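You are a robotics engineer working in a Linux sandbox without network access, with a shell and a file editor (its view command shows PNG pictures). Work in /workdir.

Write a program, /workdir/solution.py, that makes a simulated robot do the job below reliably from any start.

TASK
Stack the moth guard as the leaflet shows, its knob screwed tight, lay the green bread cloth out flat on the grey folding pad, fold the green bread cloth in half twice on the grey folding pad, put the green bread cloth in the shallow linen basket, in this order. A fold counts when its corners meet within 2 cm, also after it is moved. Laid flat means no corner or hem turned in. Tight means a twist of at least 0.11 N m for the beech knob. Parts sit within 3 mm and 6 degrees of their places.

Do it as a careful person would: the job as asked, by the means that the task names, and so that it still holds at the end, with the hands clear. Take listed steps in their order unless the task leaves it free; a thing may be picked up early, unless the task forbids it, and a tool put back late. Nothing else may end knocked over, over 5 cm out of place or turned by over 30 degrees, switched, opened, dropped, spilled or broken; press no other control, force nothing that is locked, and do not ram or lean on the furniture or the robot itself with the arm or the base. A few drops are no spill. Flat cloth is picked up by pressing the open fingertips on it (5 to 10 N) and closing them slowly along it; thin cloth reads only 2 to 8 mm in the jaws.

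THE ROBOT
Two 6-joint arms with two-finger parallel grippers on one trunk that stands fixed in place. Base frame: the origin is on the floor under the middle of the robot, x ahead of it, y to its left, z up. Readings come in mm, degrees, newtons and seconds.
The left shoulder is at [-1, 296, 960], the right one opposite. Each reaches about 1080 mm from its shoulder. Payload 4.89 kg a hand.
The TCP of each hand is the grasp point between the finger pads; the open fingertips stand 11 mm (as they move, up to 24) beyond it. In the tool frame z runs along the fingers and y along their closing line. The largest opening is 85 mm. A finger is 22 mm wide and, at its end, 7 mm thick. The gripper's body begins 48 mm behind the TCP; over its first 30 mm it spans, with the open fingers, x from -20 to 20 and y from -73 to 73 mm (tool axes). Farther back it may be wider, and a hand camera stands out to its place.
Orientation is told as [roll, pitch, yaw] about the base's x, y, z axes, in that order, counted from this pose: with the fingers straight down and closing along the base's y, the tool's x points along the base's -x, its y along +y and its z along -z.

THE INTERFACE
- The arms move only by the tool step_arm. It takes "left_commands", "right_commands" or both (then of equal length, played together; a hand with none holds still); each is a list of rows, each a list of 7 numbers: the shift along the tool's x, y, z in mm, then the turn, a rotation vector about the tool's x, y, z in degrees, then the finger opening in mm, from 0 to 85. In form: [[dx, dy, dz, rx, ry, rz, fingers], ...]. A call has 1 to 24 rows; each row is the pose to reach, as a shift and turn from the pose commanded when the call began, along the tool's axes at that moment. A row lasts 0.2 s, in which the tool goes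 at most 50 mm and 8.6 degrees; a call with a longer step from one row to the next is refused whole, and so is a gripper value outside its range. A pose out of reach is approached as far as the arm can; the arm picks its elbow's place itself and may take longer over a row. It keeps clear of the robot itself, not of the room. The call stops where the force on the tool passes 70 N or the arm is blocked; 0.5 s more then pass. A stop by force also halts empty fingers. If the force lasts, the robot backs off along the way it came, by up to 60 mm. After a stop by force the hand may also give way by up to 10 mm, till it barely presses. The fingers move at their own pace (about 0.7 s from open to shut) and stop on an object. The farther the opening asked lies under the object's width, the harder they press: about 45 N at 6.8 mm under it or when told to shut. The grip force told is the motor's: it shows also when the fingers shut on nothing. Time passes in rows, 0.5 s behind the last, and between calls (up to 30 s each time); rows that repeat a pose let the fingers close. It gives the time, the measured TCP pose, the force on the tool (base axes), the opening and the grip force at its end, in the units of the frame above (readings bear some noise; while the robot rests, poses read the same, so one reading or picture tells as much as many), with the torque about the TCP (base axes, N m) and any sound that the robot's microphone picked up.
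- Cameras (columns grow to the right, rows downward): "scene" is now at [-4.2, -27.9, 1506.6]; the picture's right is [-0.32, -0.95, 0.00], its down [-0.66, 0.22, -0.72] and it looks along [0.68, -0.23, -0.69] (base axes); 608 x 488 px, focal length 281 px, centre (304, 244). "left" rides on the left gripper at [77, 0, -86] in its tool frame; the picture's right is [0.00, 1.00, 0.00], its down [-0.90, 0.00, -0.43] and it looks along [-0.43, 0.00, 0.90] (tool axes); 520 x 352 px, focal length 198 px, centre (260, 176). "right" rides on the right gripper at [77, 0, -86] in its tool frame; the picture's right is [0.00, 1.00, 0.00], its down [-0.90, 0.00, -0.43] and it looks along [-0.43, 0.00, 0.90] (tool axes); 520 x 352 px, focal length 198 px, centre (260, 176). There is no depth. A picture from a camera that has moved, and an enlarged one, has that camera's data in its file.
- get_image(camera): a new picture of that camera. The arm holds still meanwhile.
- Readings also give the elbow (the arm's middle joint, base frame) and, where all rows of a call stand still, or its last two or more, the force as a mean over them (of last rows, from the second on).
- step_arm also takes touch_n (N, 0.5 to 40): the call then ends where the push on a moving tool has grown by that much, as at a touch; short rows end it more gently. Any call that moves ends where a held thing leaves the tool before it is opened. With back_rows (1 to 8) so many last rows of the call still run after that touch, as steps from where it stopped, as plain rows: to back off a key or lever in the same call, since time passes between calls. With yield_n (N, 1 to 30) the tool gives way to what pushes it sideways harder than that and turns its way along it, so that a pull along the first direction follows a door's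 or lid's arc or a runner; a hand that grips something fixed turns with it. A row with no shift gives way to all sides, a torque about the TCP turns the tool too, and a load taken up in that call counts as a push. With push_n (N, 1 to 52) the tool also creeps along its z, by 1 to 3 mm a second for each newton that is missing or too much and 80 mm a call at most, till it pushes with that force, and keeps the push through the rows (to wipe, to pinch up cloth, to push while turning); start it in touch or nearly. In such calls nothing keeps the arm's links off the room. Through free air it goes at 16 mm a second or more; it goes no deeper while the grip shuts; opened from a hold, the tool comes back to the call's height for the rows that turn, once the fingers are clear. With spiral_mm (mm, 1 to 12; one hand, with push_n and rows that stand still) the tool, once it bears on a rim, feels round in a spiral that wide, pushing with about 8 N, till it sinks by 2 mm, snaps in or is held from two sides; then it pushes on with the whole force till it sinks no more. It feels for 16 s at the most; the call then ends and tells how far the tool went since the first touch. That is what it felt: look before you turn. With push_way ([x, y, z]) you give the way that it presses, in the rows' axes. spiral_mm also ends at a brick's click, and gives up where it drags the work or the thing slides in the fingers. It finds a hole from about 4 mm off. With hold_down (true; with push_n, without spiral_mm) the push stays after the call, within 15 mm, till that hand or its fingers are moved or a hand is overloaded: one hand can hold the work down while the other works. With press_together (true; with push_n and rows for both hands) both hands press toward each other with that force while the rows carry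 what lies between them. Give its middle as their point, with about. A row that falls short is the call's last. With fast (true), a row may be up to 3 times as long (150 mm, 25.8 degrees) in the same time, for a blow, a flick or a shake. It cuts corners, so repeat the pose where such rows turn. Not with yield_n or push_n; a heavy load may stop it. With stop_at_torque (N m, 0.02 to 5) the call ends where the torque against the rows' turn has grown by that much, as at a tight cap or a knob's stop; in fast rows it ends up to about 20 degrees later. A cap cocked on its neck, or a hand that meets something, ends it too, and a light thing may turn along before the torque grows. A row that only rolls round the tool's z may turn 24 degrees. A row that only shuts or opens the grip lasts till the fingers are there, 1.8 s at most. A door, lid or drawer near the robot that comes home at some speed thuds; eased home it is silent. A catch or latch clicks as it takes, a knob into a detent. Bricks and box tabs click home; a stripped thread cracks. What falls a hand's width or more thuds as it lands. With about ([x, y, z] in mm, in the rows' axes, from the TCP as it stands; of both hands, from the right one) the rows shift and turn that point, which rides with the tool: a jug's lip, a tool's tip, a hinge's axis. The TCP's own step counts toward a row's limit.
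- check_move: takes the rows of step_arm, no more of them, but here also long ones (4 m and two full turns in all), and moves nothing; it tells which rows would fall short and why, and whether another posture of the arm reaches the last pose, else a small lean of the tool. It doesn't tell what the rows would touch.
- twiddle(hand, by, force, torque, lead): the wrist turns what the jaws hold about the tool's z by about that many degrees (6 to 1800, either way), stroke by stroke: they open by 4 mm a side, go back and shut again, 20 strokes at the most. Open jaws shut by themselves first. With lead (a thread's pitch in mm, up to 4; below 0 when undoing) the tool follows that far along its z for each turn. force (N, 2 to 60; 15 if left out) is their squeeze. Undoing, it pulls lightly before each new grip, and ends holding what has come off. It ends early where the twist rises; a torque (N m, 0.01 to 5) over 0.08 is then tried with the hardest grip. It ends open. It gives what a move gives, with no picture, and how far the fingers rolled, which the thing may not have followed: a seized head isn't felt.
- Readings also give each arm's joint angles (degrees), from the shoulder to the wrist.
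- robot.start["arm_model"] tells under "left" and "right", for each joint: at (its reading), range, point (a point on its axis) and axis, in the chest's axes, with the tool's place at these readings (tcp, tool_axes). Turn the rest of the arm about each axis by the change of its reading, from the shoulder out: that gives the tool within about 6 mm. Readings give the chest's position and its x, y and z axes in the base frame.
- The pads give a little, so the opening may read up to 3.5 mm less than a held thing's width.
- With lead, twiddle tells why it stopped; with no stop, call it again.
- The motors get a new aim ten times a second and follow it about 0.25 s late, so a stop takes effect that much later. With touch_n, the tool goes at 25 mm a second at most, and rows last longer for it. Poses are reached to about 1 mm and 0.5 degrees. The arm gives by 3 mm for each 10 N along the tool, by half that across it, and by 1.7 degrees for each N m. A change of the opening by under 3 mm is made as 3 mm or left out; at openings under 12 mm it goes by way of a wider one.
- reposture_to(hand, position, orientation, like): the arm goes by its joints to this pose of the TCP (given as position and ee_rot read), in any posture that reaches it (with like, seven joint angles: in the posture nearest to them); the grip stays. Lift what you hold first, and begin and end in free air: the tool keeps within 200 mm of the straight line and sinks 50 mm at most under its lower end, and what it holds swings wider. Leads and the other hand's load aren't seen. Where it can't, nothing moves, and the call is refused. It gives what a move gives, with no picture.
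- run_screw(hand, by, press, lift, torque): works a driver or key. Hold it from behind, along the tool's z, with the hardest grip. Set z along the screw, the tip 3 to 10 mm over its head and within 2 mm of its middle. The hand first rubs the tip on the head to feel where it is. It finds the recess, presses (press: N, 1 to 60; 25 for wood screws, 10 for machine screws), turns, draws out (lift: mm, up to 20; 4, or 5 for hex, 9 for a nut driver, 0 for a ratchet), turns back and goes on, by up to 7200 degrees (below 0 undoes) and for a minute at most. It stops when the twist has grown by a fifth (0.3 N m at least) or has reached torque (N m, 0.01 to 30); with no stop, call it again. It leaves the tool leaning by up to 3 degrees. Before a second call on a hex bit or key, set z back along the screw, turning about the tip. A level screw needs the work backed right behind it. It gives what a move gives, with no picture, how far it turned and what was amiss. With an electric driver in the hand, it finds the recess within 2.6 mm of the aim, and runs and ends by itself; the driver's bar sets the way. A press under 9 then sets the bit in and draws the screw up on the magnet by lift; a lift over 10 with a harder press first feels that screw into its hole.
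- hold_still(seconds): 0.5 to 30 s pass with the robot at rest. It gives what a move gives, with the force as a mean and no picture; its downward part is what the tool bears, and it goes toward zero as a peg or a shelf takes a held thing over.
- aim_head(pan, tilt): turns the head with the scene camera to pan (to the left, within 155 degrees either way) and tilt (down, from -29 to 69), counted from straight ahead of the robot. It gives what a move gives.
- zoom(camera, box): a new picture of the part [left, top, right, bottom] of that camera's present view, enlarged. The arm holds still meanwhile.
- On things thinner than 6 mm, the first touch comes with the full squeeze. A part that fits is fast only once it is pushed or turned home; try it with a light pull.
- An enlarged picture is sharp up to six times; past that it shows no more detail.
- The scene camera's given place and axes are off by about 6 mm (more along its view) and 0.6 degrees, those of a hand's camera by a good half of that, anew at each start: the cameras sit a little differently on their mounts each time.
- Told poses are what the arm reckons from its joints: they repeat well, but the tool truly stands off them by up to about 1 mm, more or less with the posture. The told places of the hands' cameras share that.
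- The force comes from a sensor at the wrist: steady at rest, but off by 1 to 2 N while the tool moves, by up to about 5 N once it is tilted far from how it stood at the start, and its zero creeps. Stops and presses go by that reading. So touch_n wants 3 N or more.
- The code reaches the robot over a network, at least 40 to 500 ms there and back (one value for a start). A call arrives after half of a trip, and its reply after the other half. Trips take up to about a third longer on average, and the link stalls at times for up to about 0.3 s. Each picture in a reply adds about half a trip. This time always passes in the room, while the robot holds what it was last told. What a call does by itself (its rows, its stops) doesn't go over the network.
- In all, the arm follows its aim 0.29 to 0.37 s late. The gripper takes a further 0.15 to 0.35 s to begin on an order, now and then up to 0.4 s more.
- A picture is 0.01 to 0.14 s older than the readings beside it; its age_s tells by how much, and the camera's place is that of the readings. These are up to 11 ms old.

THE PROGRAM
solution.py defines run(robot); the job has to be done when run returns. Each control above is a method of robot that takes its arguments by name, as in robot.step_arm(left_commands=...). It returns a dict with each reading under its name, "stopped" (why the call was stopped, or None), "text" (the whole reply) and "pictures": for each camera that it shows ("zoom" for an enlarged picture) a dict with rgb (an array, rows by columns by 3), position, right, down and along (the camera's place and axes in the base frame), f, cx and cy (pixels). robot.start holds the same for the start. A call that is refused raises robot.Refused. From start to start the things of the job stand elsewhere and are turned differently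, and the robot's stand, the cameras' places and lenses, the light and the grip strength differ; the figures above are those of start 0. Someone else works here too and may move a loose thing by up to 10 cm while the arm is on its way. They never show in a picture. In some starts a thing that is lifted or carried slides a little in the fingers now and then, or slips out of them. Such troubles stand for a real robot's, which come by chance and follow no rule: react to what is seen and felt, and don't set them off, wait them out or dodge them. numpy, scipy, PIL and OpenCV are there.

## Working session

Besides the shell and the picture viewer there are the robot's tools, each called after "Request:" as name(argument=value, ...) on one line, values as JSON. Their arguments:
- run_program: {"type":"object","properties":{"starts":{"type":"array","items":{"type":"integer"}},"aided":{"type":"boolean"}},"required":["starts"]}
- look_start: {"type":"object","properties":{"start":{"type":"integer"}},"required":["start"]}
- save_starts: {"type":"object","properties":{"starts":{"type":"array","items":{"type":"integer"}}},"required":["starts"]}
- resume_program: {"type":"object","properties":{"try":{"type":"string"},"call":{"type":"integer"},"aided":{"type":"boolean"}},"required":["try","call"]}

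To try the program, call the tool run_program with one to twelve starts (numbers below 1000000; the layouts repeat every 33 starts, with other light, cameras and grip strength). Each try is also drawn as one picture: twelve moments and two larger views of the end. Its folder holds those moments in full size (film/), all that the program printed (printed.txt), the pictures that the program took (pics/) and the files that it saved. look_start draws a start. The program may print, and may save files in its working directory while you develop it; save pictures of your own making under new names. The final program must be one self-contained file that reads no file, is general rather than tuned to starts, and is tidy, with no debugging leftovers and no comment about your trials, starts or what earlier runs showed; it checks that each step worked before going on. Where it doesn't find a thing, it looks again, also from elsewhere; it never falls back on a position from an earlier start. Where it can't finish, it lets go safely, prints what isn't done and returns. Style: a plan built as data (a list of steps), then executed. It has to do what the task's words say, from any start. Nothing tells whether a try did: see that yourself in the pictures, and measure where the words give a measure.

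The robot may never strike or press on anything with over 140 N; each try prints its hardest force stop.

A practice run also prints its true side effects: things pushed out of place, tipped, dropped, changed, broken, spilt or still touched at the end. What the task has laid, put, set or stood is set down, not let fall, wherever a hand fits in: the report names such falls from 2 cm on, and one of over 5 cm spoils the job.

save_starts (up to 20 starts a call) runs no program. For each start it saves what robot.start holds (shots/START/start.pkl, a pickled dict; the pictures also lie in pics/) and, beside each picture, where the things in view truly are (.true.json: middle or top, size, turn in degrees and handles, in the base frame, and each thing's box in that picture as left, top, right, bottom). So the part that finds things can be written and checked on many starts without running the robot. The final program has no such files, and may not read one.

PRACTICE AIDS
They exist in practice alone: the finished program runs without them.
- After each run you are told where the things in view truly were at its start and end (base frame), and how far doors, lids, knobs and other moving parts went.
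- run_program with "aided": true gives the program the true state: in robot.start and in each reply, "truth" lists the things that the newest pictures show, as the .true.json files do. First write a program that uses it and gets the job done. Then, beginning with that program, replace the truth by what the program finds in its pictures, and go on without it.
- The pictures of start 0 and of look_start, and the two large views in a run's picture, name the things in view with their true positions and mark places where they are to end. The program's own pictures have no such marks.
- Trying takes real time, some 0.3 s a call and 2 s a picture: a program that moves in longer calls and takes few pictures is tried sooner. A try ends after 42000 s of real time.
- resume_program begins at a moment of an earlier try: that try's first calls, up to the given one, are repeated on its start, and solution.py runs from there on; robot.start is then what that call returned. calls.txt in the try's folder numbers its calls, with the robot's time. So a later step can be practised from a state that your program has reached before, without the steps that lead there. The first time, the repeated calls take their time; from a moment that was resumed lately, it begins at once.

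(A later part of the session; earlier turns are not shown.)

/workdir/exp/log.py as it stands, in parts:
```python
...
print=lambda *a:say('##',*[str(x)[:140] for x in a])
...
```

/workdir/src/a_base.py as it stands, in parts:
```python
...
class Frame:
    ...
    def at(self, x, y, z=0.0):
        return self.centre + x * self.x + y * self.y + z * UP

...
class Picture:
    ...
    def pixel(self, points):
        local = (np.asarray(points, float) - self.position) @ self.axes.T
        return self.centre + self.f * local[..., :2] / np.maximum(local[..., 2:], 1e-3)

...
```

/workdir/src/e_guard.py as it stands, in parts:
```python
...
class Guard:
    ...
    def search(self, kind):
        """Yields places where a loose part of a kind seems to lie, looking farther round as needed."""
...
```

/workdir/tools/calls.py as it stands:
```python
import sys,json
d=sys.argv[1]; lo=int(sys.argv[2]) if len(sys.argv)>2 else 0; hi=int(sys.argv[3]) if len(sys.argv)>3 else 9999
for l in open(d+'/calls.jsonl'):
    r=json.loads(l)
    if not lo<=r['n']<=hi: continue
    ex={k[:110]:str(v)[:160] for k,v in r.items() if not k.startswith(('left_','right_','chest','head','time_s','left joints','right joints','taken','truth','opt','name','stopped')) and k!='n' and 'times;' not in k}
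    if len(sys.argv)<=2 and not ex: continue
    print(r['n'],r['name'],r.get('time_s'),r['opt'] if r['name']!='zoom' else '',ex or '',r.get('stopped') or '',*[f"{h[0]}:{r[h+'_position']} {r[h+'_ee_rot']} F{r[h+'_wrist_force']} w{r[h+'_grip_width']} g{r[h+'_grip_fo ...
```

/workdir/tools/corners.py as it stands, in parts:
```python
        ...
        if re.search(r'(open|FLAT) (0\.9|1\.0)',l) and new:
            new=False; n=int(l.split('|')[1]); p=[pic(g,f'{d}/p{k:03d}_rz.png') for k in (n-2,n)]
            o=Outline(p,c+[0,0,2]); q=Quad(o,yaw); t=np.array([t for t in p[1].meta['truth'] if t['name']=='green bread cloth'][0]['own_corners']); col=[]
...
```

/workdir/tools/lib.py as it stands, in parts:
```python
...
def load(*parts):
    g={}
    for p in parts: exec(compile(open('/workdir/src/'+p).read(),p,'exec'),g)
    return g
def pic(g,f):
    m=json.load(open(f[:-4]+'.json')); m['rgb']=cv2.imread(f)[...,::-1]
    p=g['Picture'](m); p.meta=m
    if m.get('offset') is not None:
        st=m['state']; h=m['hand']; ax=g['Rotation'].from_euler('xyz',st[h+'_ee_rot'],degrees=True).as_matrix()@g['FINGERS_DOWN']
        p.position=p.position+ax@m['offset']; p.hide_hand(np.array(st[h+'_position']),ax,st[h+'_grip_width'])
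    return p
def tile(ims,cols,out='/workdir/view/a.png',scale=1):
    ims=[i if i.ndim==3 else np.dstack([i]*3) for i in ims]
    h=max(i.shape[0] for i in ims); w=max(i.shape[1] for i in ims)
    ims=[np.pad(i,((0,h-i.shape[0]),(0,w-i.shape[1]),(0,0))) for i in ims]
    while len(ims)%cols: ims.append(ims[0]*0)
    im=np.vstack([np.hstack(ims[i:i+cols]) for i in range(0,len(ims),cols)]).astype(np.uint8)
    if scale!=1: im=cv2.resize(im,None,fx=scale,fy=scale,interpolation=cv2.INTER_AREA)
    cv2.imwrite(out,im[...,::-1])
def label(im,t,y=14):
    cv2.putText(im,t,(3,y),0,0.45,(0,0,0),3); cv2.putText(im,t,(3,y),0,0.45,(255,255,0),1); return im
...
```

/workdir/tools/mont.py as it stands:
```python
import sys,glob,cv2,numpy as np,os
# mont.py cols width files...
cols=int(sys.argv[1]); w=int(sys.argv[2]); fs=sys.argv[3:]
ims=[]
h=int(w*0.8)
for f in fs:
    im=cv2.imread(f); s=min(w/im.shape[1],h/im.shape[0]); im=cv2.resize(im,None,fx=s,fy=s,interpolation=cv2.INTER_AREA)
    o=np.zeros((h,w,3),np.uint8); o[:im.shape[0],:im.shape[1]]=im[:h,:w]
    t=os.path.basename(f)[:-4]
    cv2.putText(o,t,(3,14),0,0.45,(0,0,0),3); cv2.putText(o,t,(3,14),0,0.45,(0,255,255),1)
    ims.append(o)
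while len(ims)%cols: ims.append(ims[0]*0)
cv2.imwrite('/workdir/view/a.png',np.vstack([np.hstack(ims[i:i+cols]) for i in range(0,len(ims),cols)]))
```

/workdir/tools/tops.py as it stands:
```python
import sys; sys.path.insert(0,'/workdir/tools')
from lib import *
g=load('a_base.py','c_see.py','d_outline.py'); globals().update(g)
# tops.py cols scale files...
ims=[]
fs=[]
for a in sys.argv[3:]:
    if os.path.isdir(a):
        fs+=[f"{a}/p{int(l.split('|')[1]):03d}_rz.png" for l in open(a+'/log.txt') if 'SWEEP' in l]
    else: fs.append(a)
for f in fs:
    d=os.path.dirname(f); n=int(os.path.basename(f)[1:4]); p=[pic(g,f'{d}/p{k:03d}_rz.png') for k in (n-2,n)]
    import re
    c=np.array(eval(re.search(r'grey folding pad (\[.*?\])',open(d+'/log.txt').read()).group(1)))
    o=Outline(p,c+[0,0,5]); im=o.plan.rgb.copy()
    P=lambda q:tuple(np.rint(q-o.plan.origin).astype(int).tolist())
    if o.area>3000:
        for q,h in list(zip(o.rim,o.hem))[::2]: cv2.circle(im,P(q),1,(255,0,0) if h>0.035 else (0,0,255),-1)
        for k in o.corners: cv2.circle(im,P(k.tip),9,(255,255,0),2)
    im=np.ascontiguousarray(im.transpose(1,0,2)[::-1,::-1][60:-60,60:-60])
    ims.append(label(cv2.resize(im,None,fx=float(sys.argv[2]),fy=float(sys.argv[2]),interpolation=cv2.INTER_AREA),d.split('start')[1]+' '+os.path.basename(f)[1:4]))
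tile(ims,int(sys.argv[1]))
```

View /workdir/view/a.png

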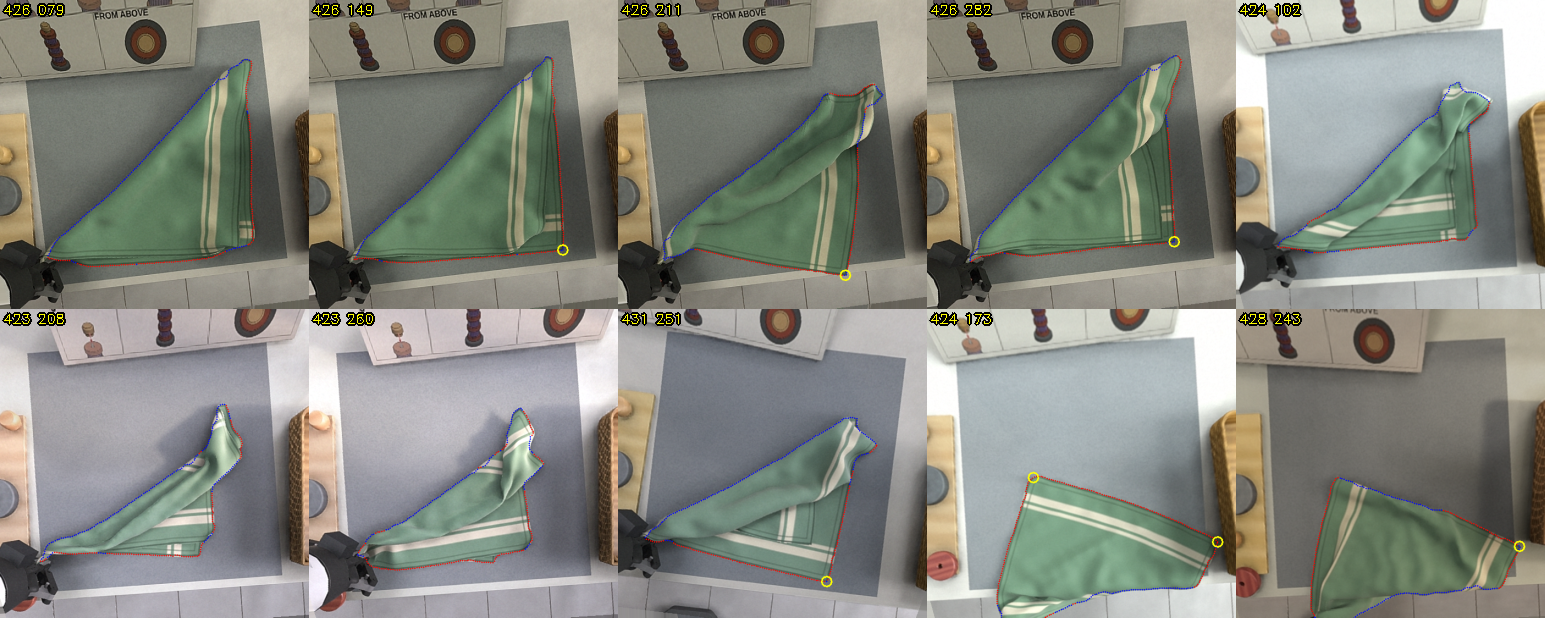

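```bash
cd /workdir && cat > tools/pinches.py <<'E'
import sys,json,glob,re
for d in sorted(glob.glob(f'runs/{sys.argv[1]}_*')):
    C=[json.loads(l) for l in open(d+'/calls.jsonl')]; out=[]
    z=eval(re.search(r'grey folding pad (\[.*?\])',open(d+'/log.txt').read()).group(1))[2]
    for i,r in enumerate(C[:-3]):
        if r['opt'].get('push_n')==8 and C[i-1]['opt'].get('touch_n')==4:
            p=C[i-1]; h='right' if p['right_grip_width']-r['right_grip_width']>10 else 'left'
            f0=C[i-2][h+'_wrist_force'][2]
            out.append(f"{r['n']}{h[0]}{p[h+'_grip_width']:.0f} z{p[h+'_position'][2]-z:.1f}/{p[h+'_wrist_force'][2]-f0:.0f}N>{r[h+'_position'][2]-z:.1f}/{r[h+'_wrist_force'][2]-f0:.0f}N {r['time_s']-p['time_s']:.1f}s w{C[i+1][h+'_grip_width']:.1f} g{C[i+1][h+'_grip_force']:.0f}")
    print(d[-3:],' | '.join(out[:7]))
E
python3 tools/pinches.py 033
```

```text
420 82r38 z24.4/3N>25.6/6N 6.0s w2.8 g14
421 82r38 z26.5/2N>27.0/8N 1.7s w2.0 g39 | 116l38 z23.4/2N>24.6/7N 1.8s w2.4 g39 | 120r38 z24.3/1N>25.5/9N 1.7s w2.4 g39
422 98r38 z24.8/1N>26.3/7N 6.0s w2.0 g12
423 116r38 z25.2/2N>26.4/8N 6.2s w2.5 g4 | 142l38 z25.9/2N>27.0/7N 2.0s w2.0 g41 | 146r38 z24.9/1N>25.8/7N 6.2s w1.2 g12 | 211r38 z25.4/1N>26.4/8N 3.4s w0.8 g0 | 263r38 z24.8/1N>26.0/8N 6.2s w0.0 g0
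424 105r38 z24.1/1N>25.5/1N 1.6s w56.4 g0 | 162r38 z25.6/2N>26.3/8N 2.9s w2.0 g43 | 238r38 z25.7/2N>26.5/8N 5.9s w2.4 g16 | 264l38 z24.8/1N>26.0/8N 1.6s w2.0 g43 | 268r38 z24.0/2N>25.6/8N 2.9s w2.4 g43
425 82r38 z24.5/1N>25.7/8N 6.0s w2.9 g3 | 357r38 z25.0/1N>26.0/8N 1.7s w2.4 g22
426 82r38 z22.9/1N>23.9/9N 2.0s w0.0 g25 | 87r50 z21.3/0N>24.0/8N 2.7s w0.0 g23 | 92r60 z20.3/1N>25.3/8N 2.4s w0.0 g26 | 152r38 z23.0/1N>23.7/8N 1.9s w0.0 g26 | 157r50 z21.0/0N>24.0/1N 2.5s w56.1 g0 | 214r38 z22.8/0N>24.1/5N 2.1s w0.0 g26 | 219r50 z21.3/1N>24.0/-1N 2.1s w0.0 g26
427 88r38 z24.4/0N>25.5/7N 1.9s w2.5 g39 | 342r37 z25.0/1N>26.0/6N 6.3s w2.5 g18
428 87r38 z24.5/1N>25.6/9N 1.7s w2.4 g23 | 124r38 z24.7/1N>25.7/7N 5.9s w2.7 g8 | 159l38 z24.8/0N>26.0/7N 2.3s w6.9 g14 | 163r38 z24.9/0N>25.7/9N 5.9s w2.1 g3 | 232r38 z25.6/1N>26.4/8N 3.2s w2.4 g23
429 92r38 z25.1/2N>26.3/8N 6.1s w2.0 g31 | 273r38 z25.4/1N>26.9/7N 1.9s w2.0 g30 | 299l37 z25.0/2N>26.1/8N 1.9s w2.3 g30 | 303r37 z24.8/2N>25.6/8N 1.9s w2.0 g31
430 95r38 z24.2/1N>25.6/9N 2.9s w2.5 g29 | 129l38 z25.1/1N>26.4/9N 3.4s w4.4 g29 | 133r38 z24.7/1N>25.6/7N 5.9s w0.0 g0 | 138r50 z22.9/0N>25.9/9N 6.0s w2.9 g5 | 172l38 z25.3/1N>26.1/9N 1.7s w4.8 g30 | 176r38 z24.7/0N>26.0/2N 5.9s w2.9 g5 | 211l38 z25.2/0N>26.3/7N 1.7s w4.4 g28
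431 93r38 z24.5/1N>25.7/7N 6.0s w2.5 g13 | 254r38 z24.8/2N>25.8/8N 6.1s w0.0 g0 | 259r50 z23.0/1N>25.9/7N 6.0s w2.5 g13 | 294l38 z25.4/2N>26.3/9N 6.1s w3.5 g10 | 298r38 z24.9/0N>26.0/7N 6.1s w2.8 g5
```

```bash
cd /workdir && python3 - <<'E'
import json
for l in open('runs/033_start426/calls.jsonl'):
    r=json.loads(l)
    if 73<=r['n']<=93:
        t=[t for t in r.get('truth') or [] if t['name']=='green bread cloth']
        print(r['n'],r['name'],r.get('right_position'),r.get('right_ee_rot'),t[0]['own_corners'] if t and r['n'] in (74,75,76,79,80,81,92) else len(t))
E
python3 tools/mont.py 2 600 runs/033_start426/p077_rz.png runs/033_start426/p079_rz.png
```

```text
73 step_arm [902.4, -572.8, 1082.1] [-6.8, 4.2, 111.6] 1
74 step_arm [940.6, -426.2, 774.8] [0.3, 0.1, 112.3] [[692.0, -403.0, 762.0], [638.0, -98.0, 766.0], [698.0, -424.0, 744.0], [946.0, -440.0, 760.0]]
75 step_arm [941.2, -426.3, 872.6] [0.2, 0.1, 112.3] [[692.0, -403.0, 762.0], [638.0, -98.0, 766.0], [698.0, -424.0, 744.0], [970.0, -417.0, 744.0]]
76 step_arm [821.6, -303.8, 1097.7] [-0.1, 8.1, 7.0] [[692.0, -403.0, 762.0], [638.0, -98.0, 765.0], [698.0, -424.0, 744.0], [970.0, -417.0, 744.0]]
77 zoom None None 1
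78 step_arm [849.3, -300.0, 1125.9] [-0.2, -11.5, 7.1] 1
79 zoom None None [[692.0, -403.0, 762.0], [638.0, -98.0, 765.0], [698.0, -424.0, 744.0], [970.0, -417.0, 744.0]]
80 step_arm [703.4, -461.8, 789.0] [0.2, 0.0, 100.7] [[692.0, -403.0, 762.0], [638.0, -98.0, 765.0], [698.0, -424.0, 744.0], [970.0, -417.0, 744.0]]
81 step_arm [702.8, -461.6, 765.9] [0.1, 0.0, 100.7] [[692.0, -403.0, 762.0], [638.0, -98.0, 766.0], [698.0, -424.0, 744.0], [970.0, -417.0, 744.0]]
82 step_arm [702.8, -461.3, 766.9] [0.1, -0.1, 100.7] 1
83 step_arm [703.0, -462.4, 775.0] [0.1, 0.0, 100.7] 1
84 step_arm [702.9, -462.2, 775.0] [0.1, 0.0, 100.7] 1
85 step_arm [709.4, -454.5, 786.1] [0.3, -0.1, 100.7] 1
86 step_arm [709.8, -454.6, 764.3] [0.2, -0.1, 100.7] 1
87 step_arm [709.8, -454.3, 767.0] [0.0, 0.0, 100.7] 1
88 step_arm [709.4, -454.1, 773.0] [0.0, 0.1, 100.7] 1
89 step_arm [709.5, -454.2, 773.1] [0.0, 0.1, 100.7] 1
90 step_arm [721.8, -445.8, 784.5] [0.2, -0.1, 100.7] 1
91 step_arm [722.2, -445.9, 763.3] [0.1, -0.1, 100.7] 1
92 step_arm [723.0, -445.8, 768.3] [-0.1, -0.1, 100.7] [[675.0, -402.0, 765.0], [638.0, -98.0, 766.0], [681.0, -423.0, 744.0], [952.0, -428.0, 744.0]]
93 step_arm [721.5, -445.9, 771.2] [0.2, 0.0, 100.7] 1
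```

View /workdir/view/a.png

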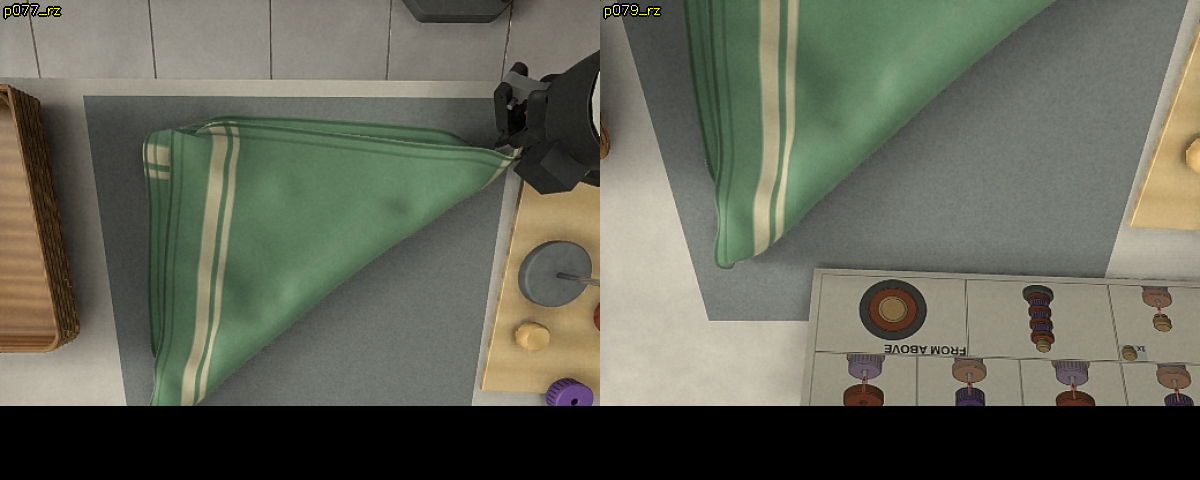

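```bash
cd /workdir && python3 - <<'E'
import sys; sys.path.insert(0,'tools')
from lib import *
g=load('a_base.py','c_see.py','d_outline.py')
ims=[]
for f in ['033_start426/p077_rz','033_start426/p079_rz','033_start426/p209_rz','033_start426/p211_rz']:
    p=pic(g,f'runs/{f}.png'); im=p.rgb.copy()
    print(p.position,p.f,p.centre,p.size,p.meta['state']['right_position'])
    for t in p.meta['truth']:
        if t['name']=='green bread cloth':
            for c in t['own_corners']: cv2.circle(im,tuple(p.pixel(c).astype(int).tolist()),5,(255,0,0),2)
            print({k:v for k,v in t.items() if k!='own_corners'})
        if 'pad' in t['name']: print(t)
    ims.append(im)
tile(ims,4,scale=.75)
E
```

```text
[ 755.94101535 -310.50497056 1192.63891002] 336.4 [258.6 298.8] [520 352] [821.6, -303.8, 1097.7]
{'name': 'green bread cloth', 'centre': [769.0, -308.0, 752.0], 'corners': [[638.0, -98.0, 765.0], [638.0, -98.0, 765.0], [820.0, -433.0, 745.0], [971.0, -411.0, 761.0]], 'top_z': 796.0, 'lies_open': 0.45}
{'name': 'grey folding pad', 'top': [853.0, -297.0, 743.0], 'size': [440.0, 440.0], 'yaw': -83.0}
[ 756.06591225 -309.89419941 1193.42309459] 414.4 [259.5 292.8] [520 352] [849.3, -300.0, 1125.9]
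{'name': 'green bread cloth', 'centre': [769.0, -308.0, 752.0], 'corners': [[638.0, -98.0, 765.0], [638.0, -98.0, 765.0], [820.0, -433.0, 745.0], [971.0, -411.0, 761.0]], 'top_z': 796.0, 'lies_open': 0.45}
{'name': 'grey folding pad', 'top': [853.0, -297.0, 743.0], 'size': [440.0, 440.0], 'yaw': -83.0}
[ 756.03935387 -310.90889983 1190.42849302] 333.1 [259.5 295.9] [520 352] [822.0, -303.9, 1095.8]
{'name': 'green bread cloth', 'centre': [766.0, -295.0, 757.0], 'corners': [[634.0, -95.0, 777.0], [628.0, -395.0, 744.0], [922.0, -454.0, 752.0], [915.0, -353.0, 747.0]], 'top_z': 800.0, 'lies_open': 0.43}
{'name': 'grey folding pad', 'top': [853.0, -297.0, 743.0], 'size': [440.0, 440.0], 'yaw': -83.0}
[ 756.37193652 -310.2838184  1190.91777068] 412.0 [260.5 295.3] [520 352] [850.6, -300.1, 1124.1]
{'name': 'green bread cloth', 'centre': [766.0, -295.0, 757.0], 'corners': [[634.0, -95.0, 777.0], [628.0, -395.0, 744.0], [922.0, -454.0, 752.0], [915.0, -353.0, 747.0]], 'top_z': 800.0, 'lies_open': 0.43}
{'name': 'grey folding pad', 'top': [853.0, -297.0, 743.0], 'size': [440.0, 440.0], 'yaw': -83.0}
```

View /workdir/view/a.png

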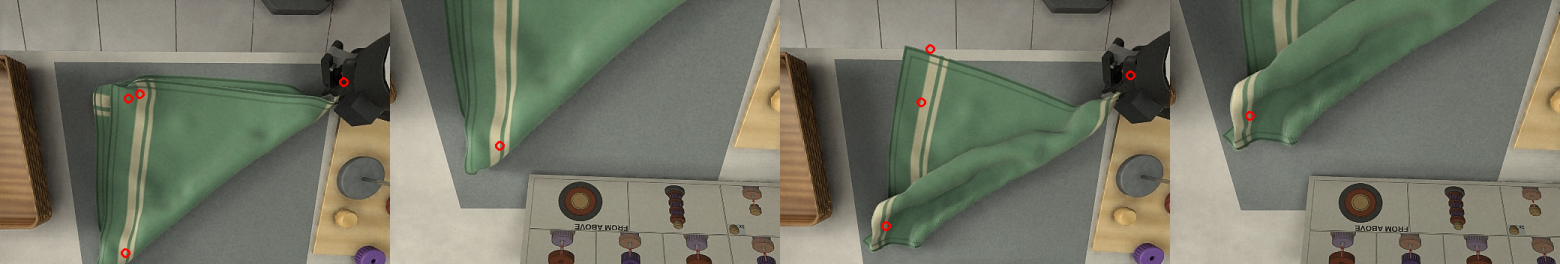

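```bash
cd /workdir && cat > tools/overlay.py <<'E'
import sys; sys.path.insert(0,'tools')
from lib import *
g=load('a_base.py','c_see.py','d_outline.py')
ims=[]
for f in sys.argv[3:]:
    p=pic(g,f'runs/{f}.png'); im=p.rgb.copy()
    for t in p.meta['truth']:
        if t['name']=='green bread cloth':
            for c in t['own_corners']: cv2.circle(im,tuple(p.pixel(c).astype(int).tolist()),5,(255,0,0),2)
        if 'pad' in t['name']:
            F=g['Frame'](np.array(t['top']),t['yaw']); cv2.polylines(im,[p.pixel([F.at(220*a,220*b) for a,b in((1,1),(1,-1),(-1,-1),(-1,1))]).astype(np.int32)],True,(255,255,0),1)
    ims.append(label(im,f[9:]))
tile(ims,int(sys.argv[1]),scale=float(sys.argv[2]))
E
python3 tools/overlay.py 4 .75 033_start426/p0{35,37,77,99}_rz 033_start426/p{147,280}_rz 033_start424/p100_rz 033_start423/p206_rz
```

```text
(no output)
```

View /workdir/view/a.png

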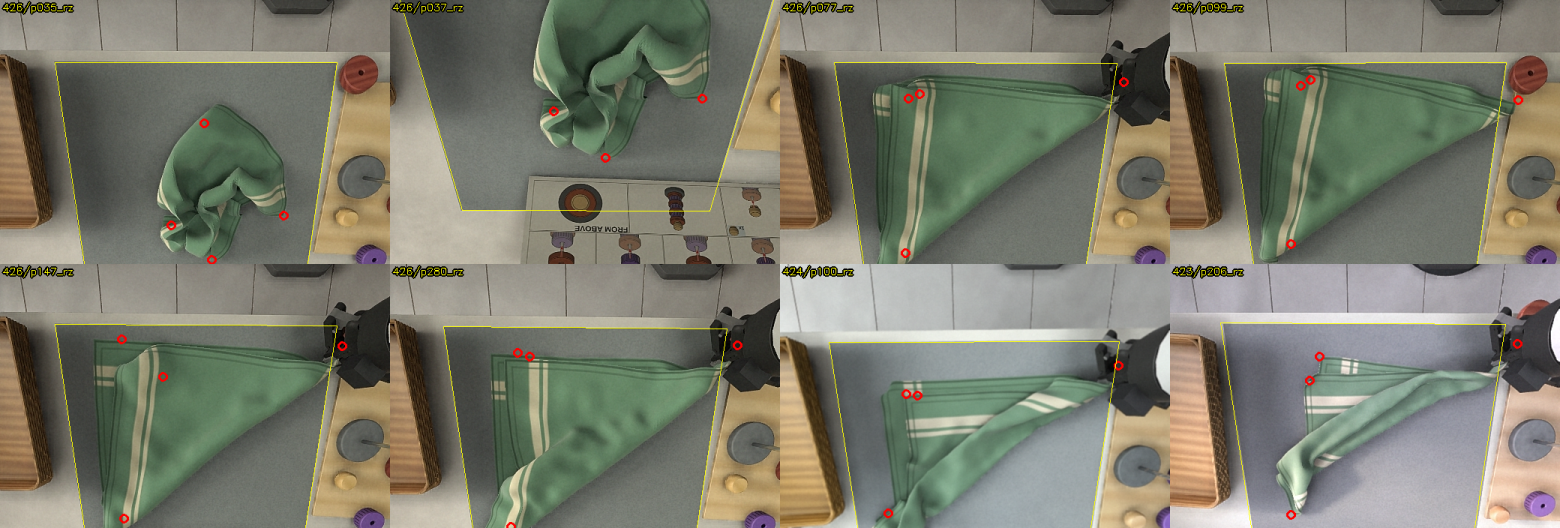

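```bash
cd /workdir && python3 tools/overlay.py 4 .75 033_start420/p077_rz 033_start421/p077_rz 033_start422/p093_rz 033_start425/p077_rz 033_start427/p083_rz 033_start429/p087_rz 033_start430/p090_rz 033_start426/p226_rz; ls runs/033_start426 runs/033_start426/film | grep -v "^p[0-9]" | head -30; grep -v "^$" runs/033_start426/printed.txt | head -5
```

```text
runs/033_start426:
calls.jsonl
calls.txt
film
film.png
log.txt
pics
printed.txt
solution.py

runs/033_start426/film:
00_0s.png
01_22s.png
02_63s.png
03_90s.png
04_116s.png
05_173s.png
06_218s.png
07_309s.png
08_389s.png
09_493s.png
10_690s.png
11_730s.png
```

View /workdir/view/a.png

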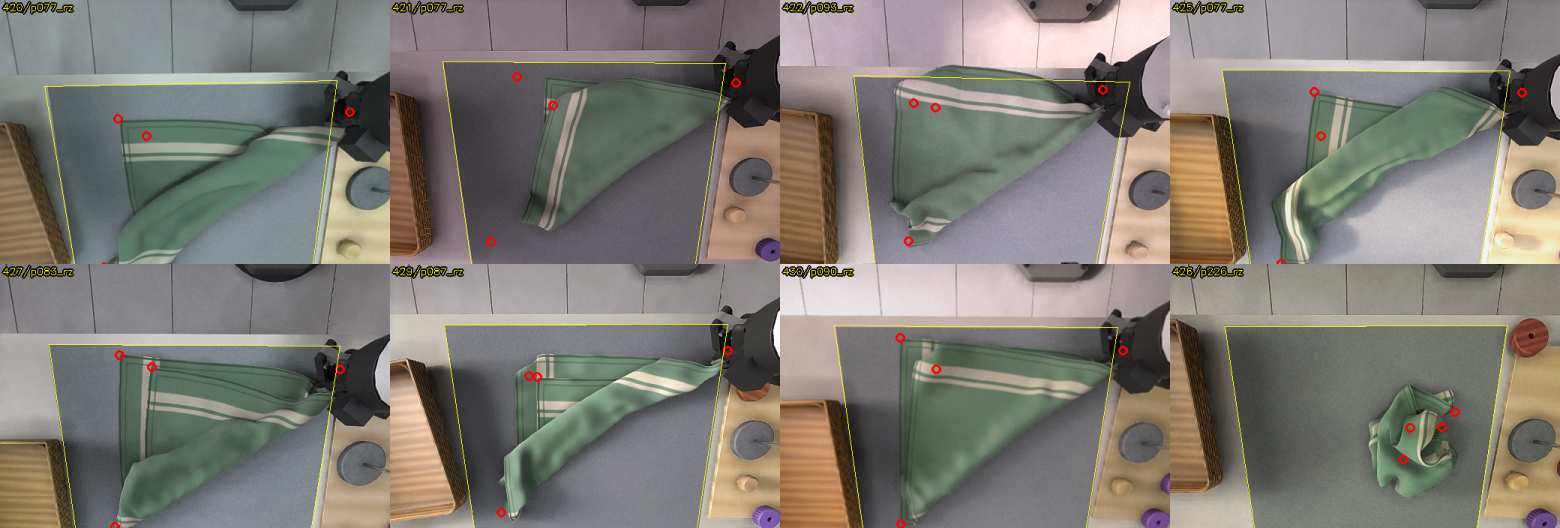

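```bash
cd /workdir && python3 tools/overlay.py 4 .75 033_start421/p0{35,79,86,91}_?z.png 2>/dev/null; python3 tools/overlay.py 4 .75 033_start421/p035_rz 033_start421/p079_rz 033_start421/p091_rz 033_start421/p103_rz 033_start426/p161_rz 033_start426/p289_rz 033_start426/p291_rz 033_start424/p171_rz; cp view/a.png view/b.png;  python3 tools/mont.py 3 520 runs/033_start426/film/{06,08,11}*; python3 -c "
import cv2,numpy as np
a=cv2.imread('view/a.png');b=cv2.imread('view/b.png');w=min(a.shape[1],b.shape[1]);cv2.imwrite('view/a.png',np.vstack([a[:,:w],b[:,:w]]))"
```

```text
(no output)
```

View /workdir/view/a.png

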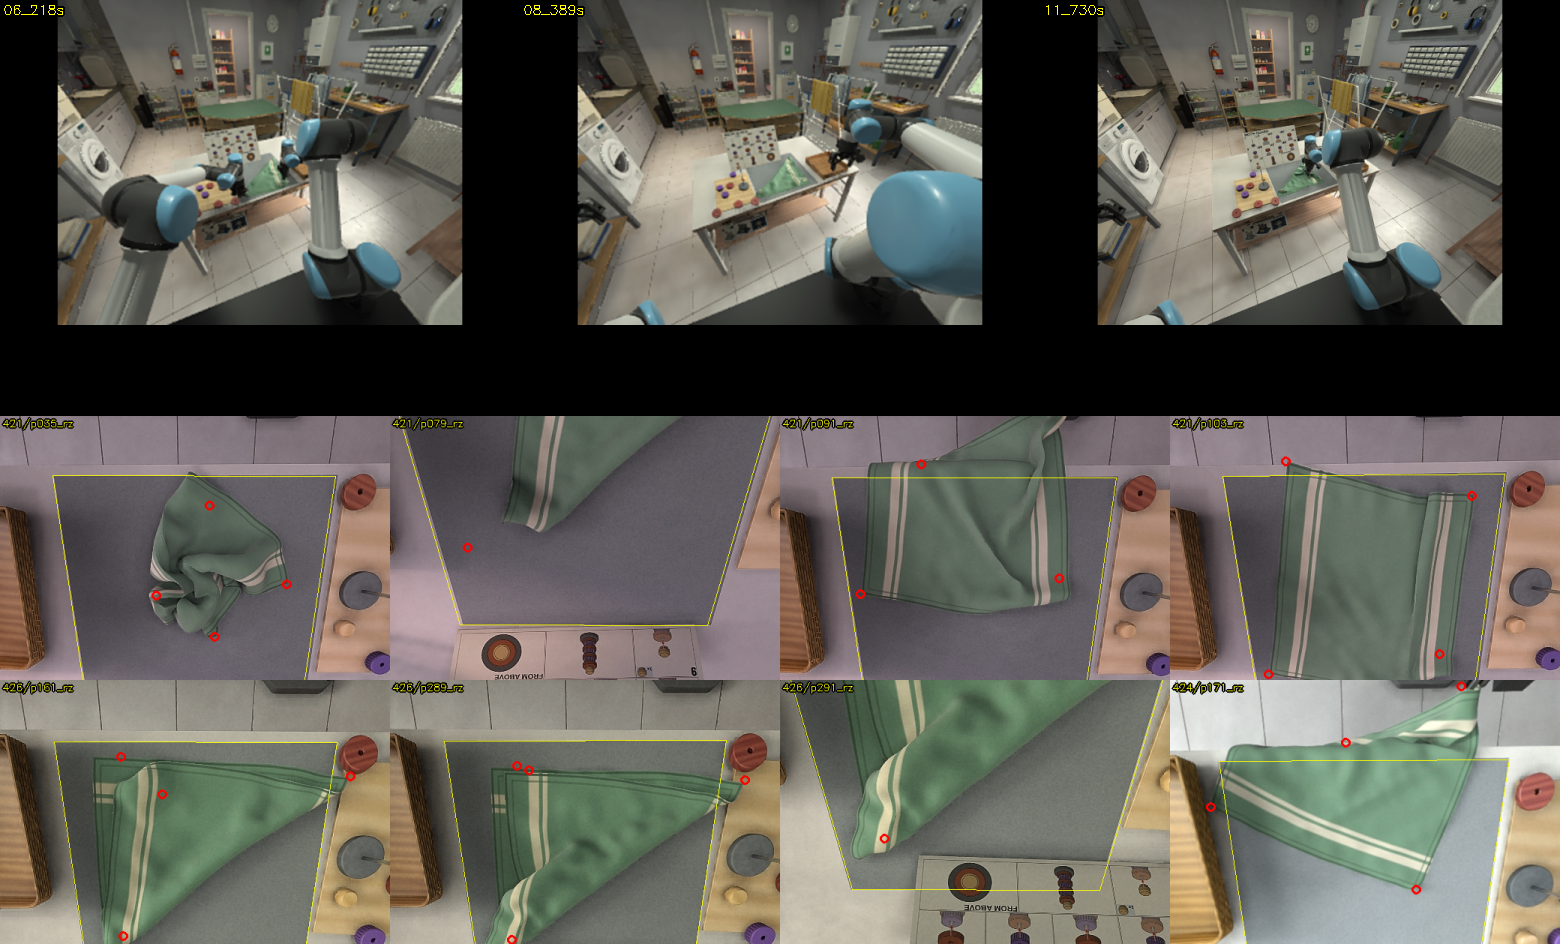

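```bash
cd /workdir && cat > /tmp/mm.py <<'E'
import sys,re; sys.path.insert(0,'tools')
from lib import *
from multiprocessing import Pool
g=load('a_base.py','c_see.py','d_outline.py')
def one(d):
    L=open(d+'/log.txt').read(); c=np.array(eval(re.search(r'grey folding pad (\[.*?\])',L).group(1))); out=[]; dz=None
    for l in L.split('\n'):
        if 'SWEEP' in l:
            n=int(l.split('|')[1]); p=[pic(g,f'{d}/p{k:03d}_rz.png') for k in (n-2,n)]
            T={t['name']:t for q in p for t in q.meta['truth']}
            if 'green bread cloth' not in T: continue
            t=T['green bread cloth']; dz=c[2]-T['grey folding pad']['top'][2] if 'grey folding pad' in T else dz
            if np.array(t['own_corners'])[:,2].min()<c[2]-20: continue
            o=g['Outline'](p,c+[0,0,2]); out.append(f"{n}:{t['lies_open']:.2f}{o.area/362**2-t['lies_open']:+.2f}".replace('0.','.'))
    return d[-3:]+f' dz{dz:.1f} '+' '.join(out[:14])
print('\n'.join(Pool(2).map(one,sorted(glob.glob('runs/033_*')))))
E
python3 /tmp/mm.py
```

```text
420 dz-0.2 37:.19+.00 79:.40-.00 105:1.00+.00 109:1.00+.00 135:.51+.00 139:.51+.00 147:.51-.00 172:.25+.02 178:.25+.02 187:.26+.00 211:.18+.01 216:.18+.01 221:.18+.01 226:.18+.01
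421 dz0.4 37:.30+.00 79:.44-.09 105:.87+.00 113:.87+.01 143:1.00+.00 147:1.00+.00 173:.52-.01 177:.52-.00 193:.52-.00 201:.51+.00 226:.26+.01 232:.26+.01 240:.26+.01 264:.19+.00
422 dz1.0 39:.27+.00 95:.47+.00 121:.98+.01 125:.98+.01 151:.51+.00 155:.51+.00 163:.50+.01 186:.16-.01 191:.16-.01 196:.16-.01 228:.19-.19 232:.19-.19 236:.16-.09
423 dz-1.5 37:.23-.00 113:.40-.01 139:.98+.01 160:.15+.00 208:.29-.02 218:.31-.02 260:.35-.02 270:.36-.01 279:.36-.01
424 dz-0.3 36:.23+.00 60:.18+.01 102:.38+.03 111:.39-.01 159:.37-.01 185:.97-.00 193:.98-.00 235:.46+.01 261:.87-.00 291:.99-.00 299:.98+.00 306:.98+.01 310:.98+.01 336:.50+.01
425 dz-0.3 37:.26-.00 79:.37-.02 105:.98+.01 112:.98+.01 116:.98+.01 142:.50+.01 146:.50+.01 162:.50+.01 170:.50+.01 195:.26+.01 201:.26+.01 209:.27-.00 232:.16-.01 237:.16-.01
426 dz0.0 37:.32-.00 79:.45+.11 101:.45+.12 149:.46+.11 163:.47+.11 211:.43+.10 228:.17+.00 282:.44+.11 291:.46+.11
427 dz0.0 37:.20+.00 85:.44+.00 111:1.00-.00 115:1.00-.00 141:.50+.01 145:.50+.01 161:.50+.01 169:.50+.01 194:.26+.00 200:.26+.00 208:.27-.00 218:.27-.00 226:.26+.00 248:.16+.01
428 dz-0.1 36:.20-.01 84:.41-.01 121:.45+.00 148:.85-.01 156:.86-.01 174:.15-.00 229:.49+.02 255:.83+.01 263:.84+.01 282:.11+.48 293:.17+.00
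429 dz-0.3 41:.22-.00 89:.35-.02 115:.97+.02 122:.97+.02 126:.97+.02 153:.51+.01 157:.51+.01 173:.51+.01 181:.50+.01 204:.19+.00 209:.19+.00 214:.19+.00 270:.27-.01 296:.97+.01
430 dz-0.3 38:.26+.00 92:.46-.01 118:.82-.02 126:.82-.02 161:.83-.05 169:.83-.05 200:.83-.06 208:.82-.05 238:.83-.05 246:.83-.05 288:.47+.01 314:.98+.02 318:.98+.02 344:.50+.01
431 dz-0.1 42:.22-.00 90:.34+.03 116:.98+.01 123:.98+.01 127:.98+.01 154:.49-.00 159:.49-.00 251:.42+.03 282:.83-.00 290:.83+.00
```

```bash
cd /workdir && python3 - <<'E'
import cv2,numpy as np
a=cv2.imread('runs/033_start426/film.png'); print(a.shape)
cv2.imwrite('view/a.png',cv2.resize(a[a.shape[0]//2:],None,fx=1400/a.shape[1],fy=1400/a.shape[1],interpolation=cv2.INTER_AREA))
E
ls runs/033_start426/pics | sed -n 40,52p; tail -8 runs/033_start426/calls.txt | cut -c1-200
```

```text
(1000, 1280, 3)
072_zoom.png
075_zoom.json
075_zoom.png
077_zoom.json
077_zoom.png
086_zoom.json
086_zoom.png
089_zoom.json
089_zoom.png
091_zoom.json
091_zoom.png
100_zoom.json
100_zoom.png
287 709.9 s step_arm
288 713.1 s step_arm
289 713.4 s zoom
290 715.2 s step_arm
291 715.5 s zoom
292 718.4 s step_arm
293 723.9 s step_arm
294 729.8 s step_arm
```

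View /workdir/view/a.png

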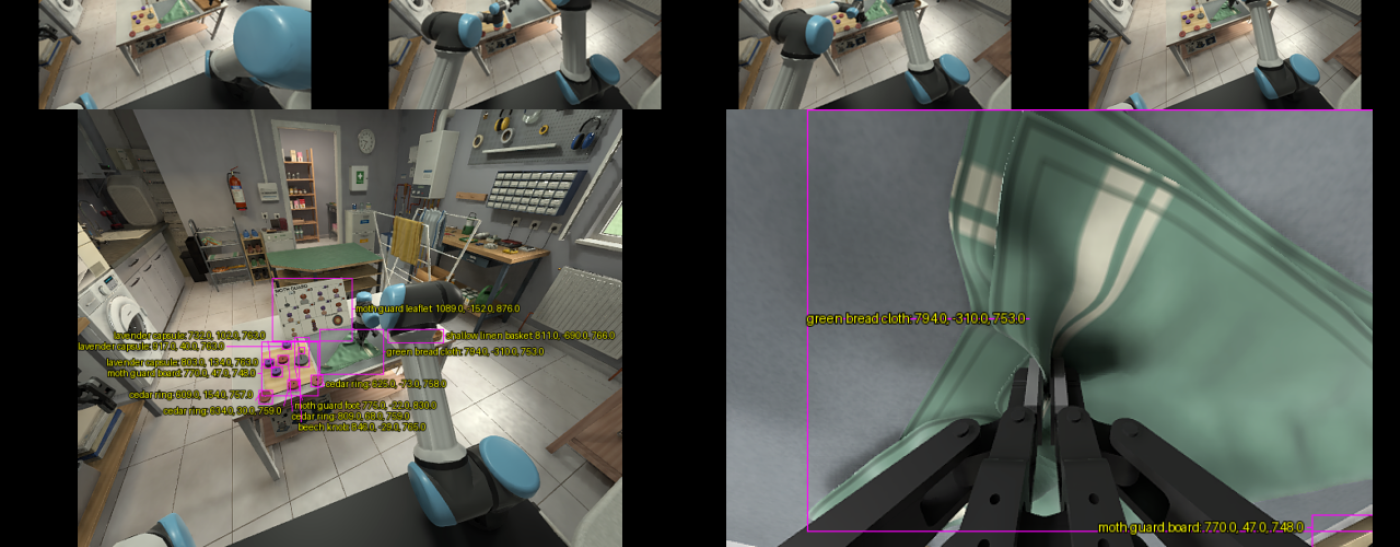

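```bash
cd /workdir && sed -i 's/033_/032_/; s/dz{dz:.1f}/dz{dz}/' /tmp/mm.py && python3 /tmp/mm.py | python3 -c "
import sys,re
for l in sys.stdin:
    w=l.split(); print(w[0],len(w)-2,[x for x in w[2:] if abs(float(x[-4:]))>.035])"; grep -n "class Plan" -A32 src/c_see.py; cat runs/033_start426/p079_rz.json | python3 -c "
import json,sys; m=json.load(sys.stdin); print({k:v for k,v in m.items() if k not in('truth','state')})"
```

```text
330 14 []
332 14 []
334 14 ['388:.24-.16', '393:.24-.16', '398:.24-.16']
335 10 []
343 12 []
346 2 []
354 11 []
358 13 []
58:class Plan:
59-    """One or several pictures redrawn on a level plane; columns run along x, rows along y."""
60-
61-    def __init__(self, pictures, centre, half, cell=1.0):
62-        self.origin, self.z, self.cell = np.array(centre[:2], float) - half, centre[2], cell
63-        steps = np.arange(0, 2 * half + cell / 2, cell)
64-        self.xy = np.stack(np.meshgrid(steps, steps), -1) + self.origin
65-        colours, weights = [], []
66-        for picture in pictures if isinstance(pictures, list) else [pictures]:
67-            pixels = picture.pixel(np.dstack([self.xy, np.full(self.xy.shape[:2], self.z)])).astype(np.float32)
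68-            coarse = 0.4 * cell * picture.f / norm(picture.position - centre)
69-            rgb = cv2.GaussianBlur(picture.rgb, (0, 0), coarse) if coarse > 0.6 else picture.rgb
70-            depth = cv2.distanceTransform(np.pad(picture.free, 1).astype(np.uint8), cv2.DIST_L2, 3)[1:-1, 1:-1]
71-            colours.append(cv2.remap(rgb, pixels, None, cv2.INTER_CUBIC, borderMode=cv2.BORDER_REPLICATE))
72-            weights.append(cv2.remap(depth, pixels, None, cv2.INTER_NEAREST)[..., None].astype(float) ** 8 + 1e-3)
73-        self.rgb = np.rint(sum(c * w for c, w in zip(colours, weights)) / sum(weights)).astype(np.uint8)
74-        self.seen = sum(weights)[..., 0] > 0.1
75-
76-    def point(self, row, column):
77-        return np.array([*(self.origin + self.cell * np.array([column, row])), self.z])
78-
79-
80-def table_height(pictures, centre, heights):
81-    """The height of the level plane on which the pictures agree best."""
82-    scores = []
83-    for z in heights:
84-        plans = [Plan(picture, at_height(centre, z), 480, 5.0) for picture in pictures]
85-        edges = []
86-        for plan in plans:
87-            steps = np.dstack([s for channel in log_colours(plan.rgb) for s in slopes(channel, 1.5)])
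88-            inside = ndimage.binary_erosion(plan.seen, iterations=4)[..., None]
89-            edges.append(inside * steps / (np.linalg.norm(steps, axis=-1, keepdims=True) + 0.15))
90-        scores.append(sum((a * b).sum() for k, a in enumerate(edges) for b in edges[:k]))
{'position': [758.5, -310.9, 1194.2], 'right': [-0.1227, 0.9924, -0.0042], 'down': [0.7906, 0.1003, 0.604], 'along': [0.5999, 0.0708, -0.7969], 'f': 414.4, 'cx': 260.0, 'cy': 293.3, 'age_s': 0.029, 'offset': [2.4000000000000004, 1.3, 0.30000000000000027], 'hand': 'right'}
```

```bash
cd /workdir && R=runs/033_start; python3 tools/tops.py 5 0.55 ${R}424/p185_rz.png ${R}424/p193_rz.png ${R}428/p255_rz.png ${R}428/p263_rz.png ${R}428/p282_rz.png ${R}422/p228_rz.png ${R}422/p236_rz.png ${R}431/p127_rz.png ${R}429/p337_rz.png ${R}428/p148_rz.png; python3 tools/calls.py ${R}428 141 143 r | cut -c1-300;  python3 tools/calls.py ${R}428 273 275 | cut -c1-420; python3 tools/calls.py ${R}422 217 222 | cut -c1-520
```

```text
141 step_arm 299.7 {}   r:[791.4,-308.9,748.3] [-0.1,-0.2,2.9] F[-2.0,-0.5,6.5] w71.7 g2.5
142 step_arm 302.1 {'push_n': 4, 'push_way': [0.003490651415223732, 0.0017453177327606357, 0.9999923845803572]}   r:[898.1,-309.3,748.1] [-0.1,0.0,6.5] F[-2.1,-0.4,5.6] w71.1 g1.6
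143 step_arm 302.9 {}  stopped in row 1 (right hand): the held thing left the tool; the commanded pose is now the measured one r:[898.5,-309.7,785.5] [-0.3,0.0,6.4] F[0.0,-0.1,-0.8] w70.5 g0.1
273 step_arm 581.3 {}   l:[608.7,-136.5,1107.7] [0.1,-66.0,-55.0] F[-0.3,-0.8,-1.1] w85.2 g0.3 r:[703.4,-270.4,1268.6] [0.3,-0.1,45.0] F[-0.1,-0.3,-0.5] w3.3 g5.7
274 zoom None   
275 step_arm 584.7 {} {'left hand out of reach, approached as far as the arm can': 'row 12 (row 12: joint 3 at its end (1 is at the shoulder); short by 10.0 mm and 0.0 degrees)'} stopped in row 13 (right hand): the held thing left the tool; the commanded pose is now the measured one l:[802.1,-372.3,983.1] [0.2,-61.9,-55.2] F[-0.5,0.1,-1.6] w70.5 g0.0 r:[703.1,-270.8,1268.7] [0.2,0.0,45.0] F[0.2,0.2,-0.9] w0.0 g18.7
217 step_arm 476.2 {}   l:[514.3,-235.1,1100.0] [0.4,-65.8,-31.6] F[-2.3,1.3,2.0] w85.2 g0.2 r:[650.8,-320.2,1398.1] [-4.7,-6.4,45.6] F[-0.3,-0.2,0.0] w3.5 g37.4
218 zoom None   
219 step_arm 478.2 {}   l:[570.9,-178.8,1100.7] [0.5,-65.6,-59.6] F[-1.3,0.9,2.3] w85.2 g0.1 r:[650.8,-320.0,1398.2] [-4.7,-6.4,45.6] F[0.1,-0.1,-0.2] w3.5 g38.2
220 zoom None   
221 step_arm 482.5 {} {'left hand out of reach, approached as far as the arm can': 'row 14 (row 14: joint 3 at its end (1 is at the shoulder); short by 20.0 mm and 0.0 degrees)'}  l:[732.3,-432.9,1023.8] [0.6,-73.5,-59.9] F[-1.0,1.9,1.6] w70.5 g0.0 r:[650.8,-320.3,1398.2] [-4.7,-6.4,45.6] F[-0.1,-0.7,0.3] w3.5 g38.0
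222 step_arm 485.6 {} {'left hand out of reach, approached as far as the arm can': 'row 7 (row 7: joint 3 at its end (1 is at the shoulder); short by 5.0 mm and 2.0 degrees)', 'right hand out of reach, approached as far as the arm can': 'row 7 (row 7: the arm would meet the other arm; short by 11.0 mm and 2.0 degrees)'}  l:[729.2,-432.9,1061.0] [67.3,-55.8,-124.5] F[-1.9,4.1,-19.6] w0.0 g0.0 r:[653.9,-320.8,1156.6] [-1.6,-0.6,81.2] F[0.6,-1.7,22.2] w3.5 g37.7
```

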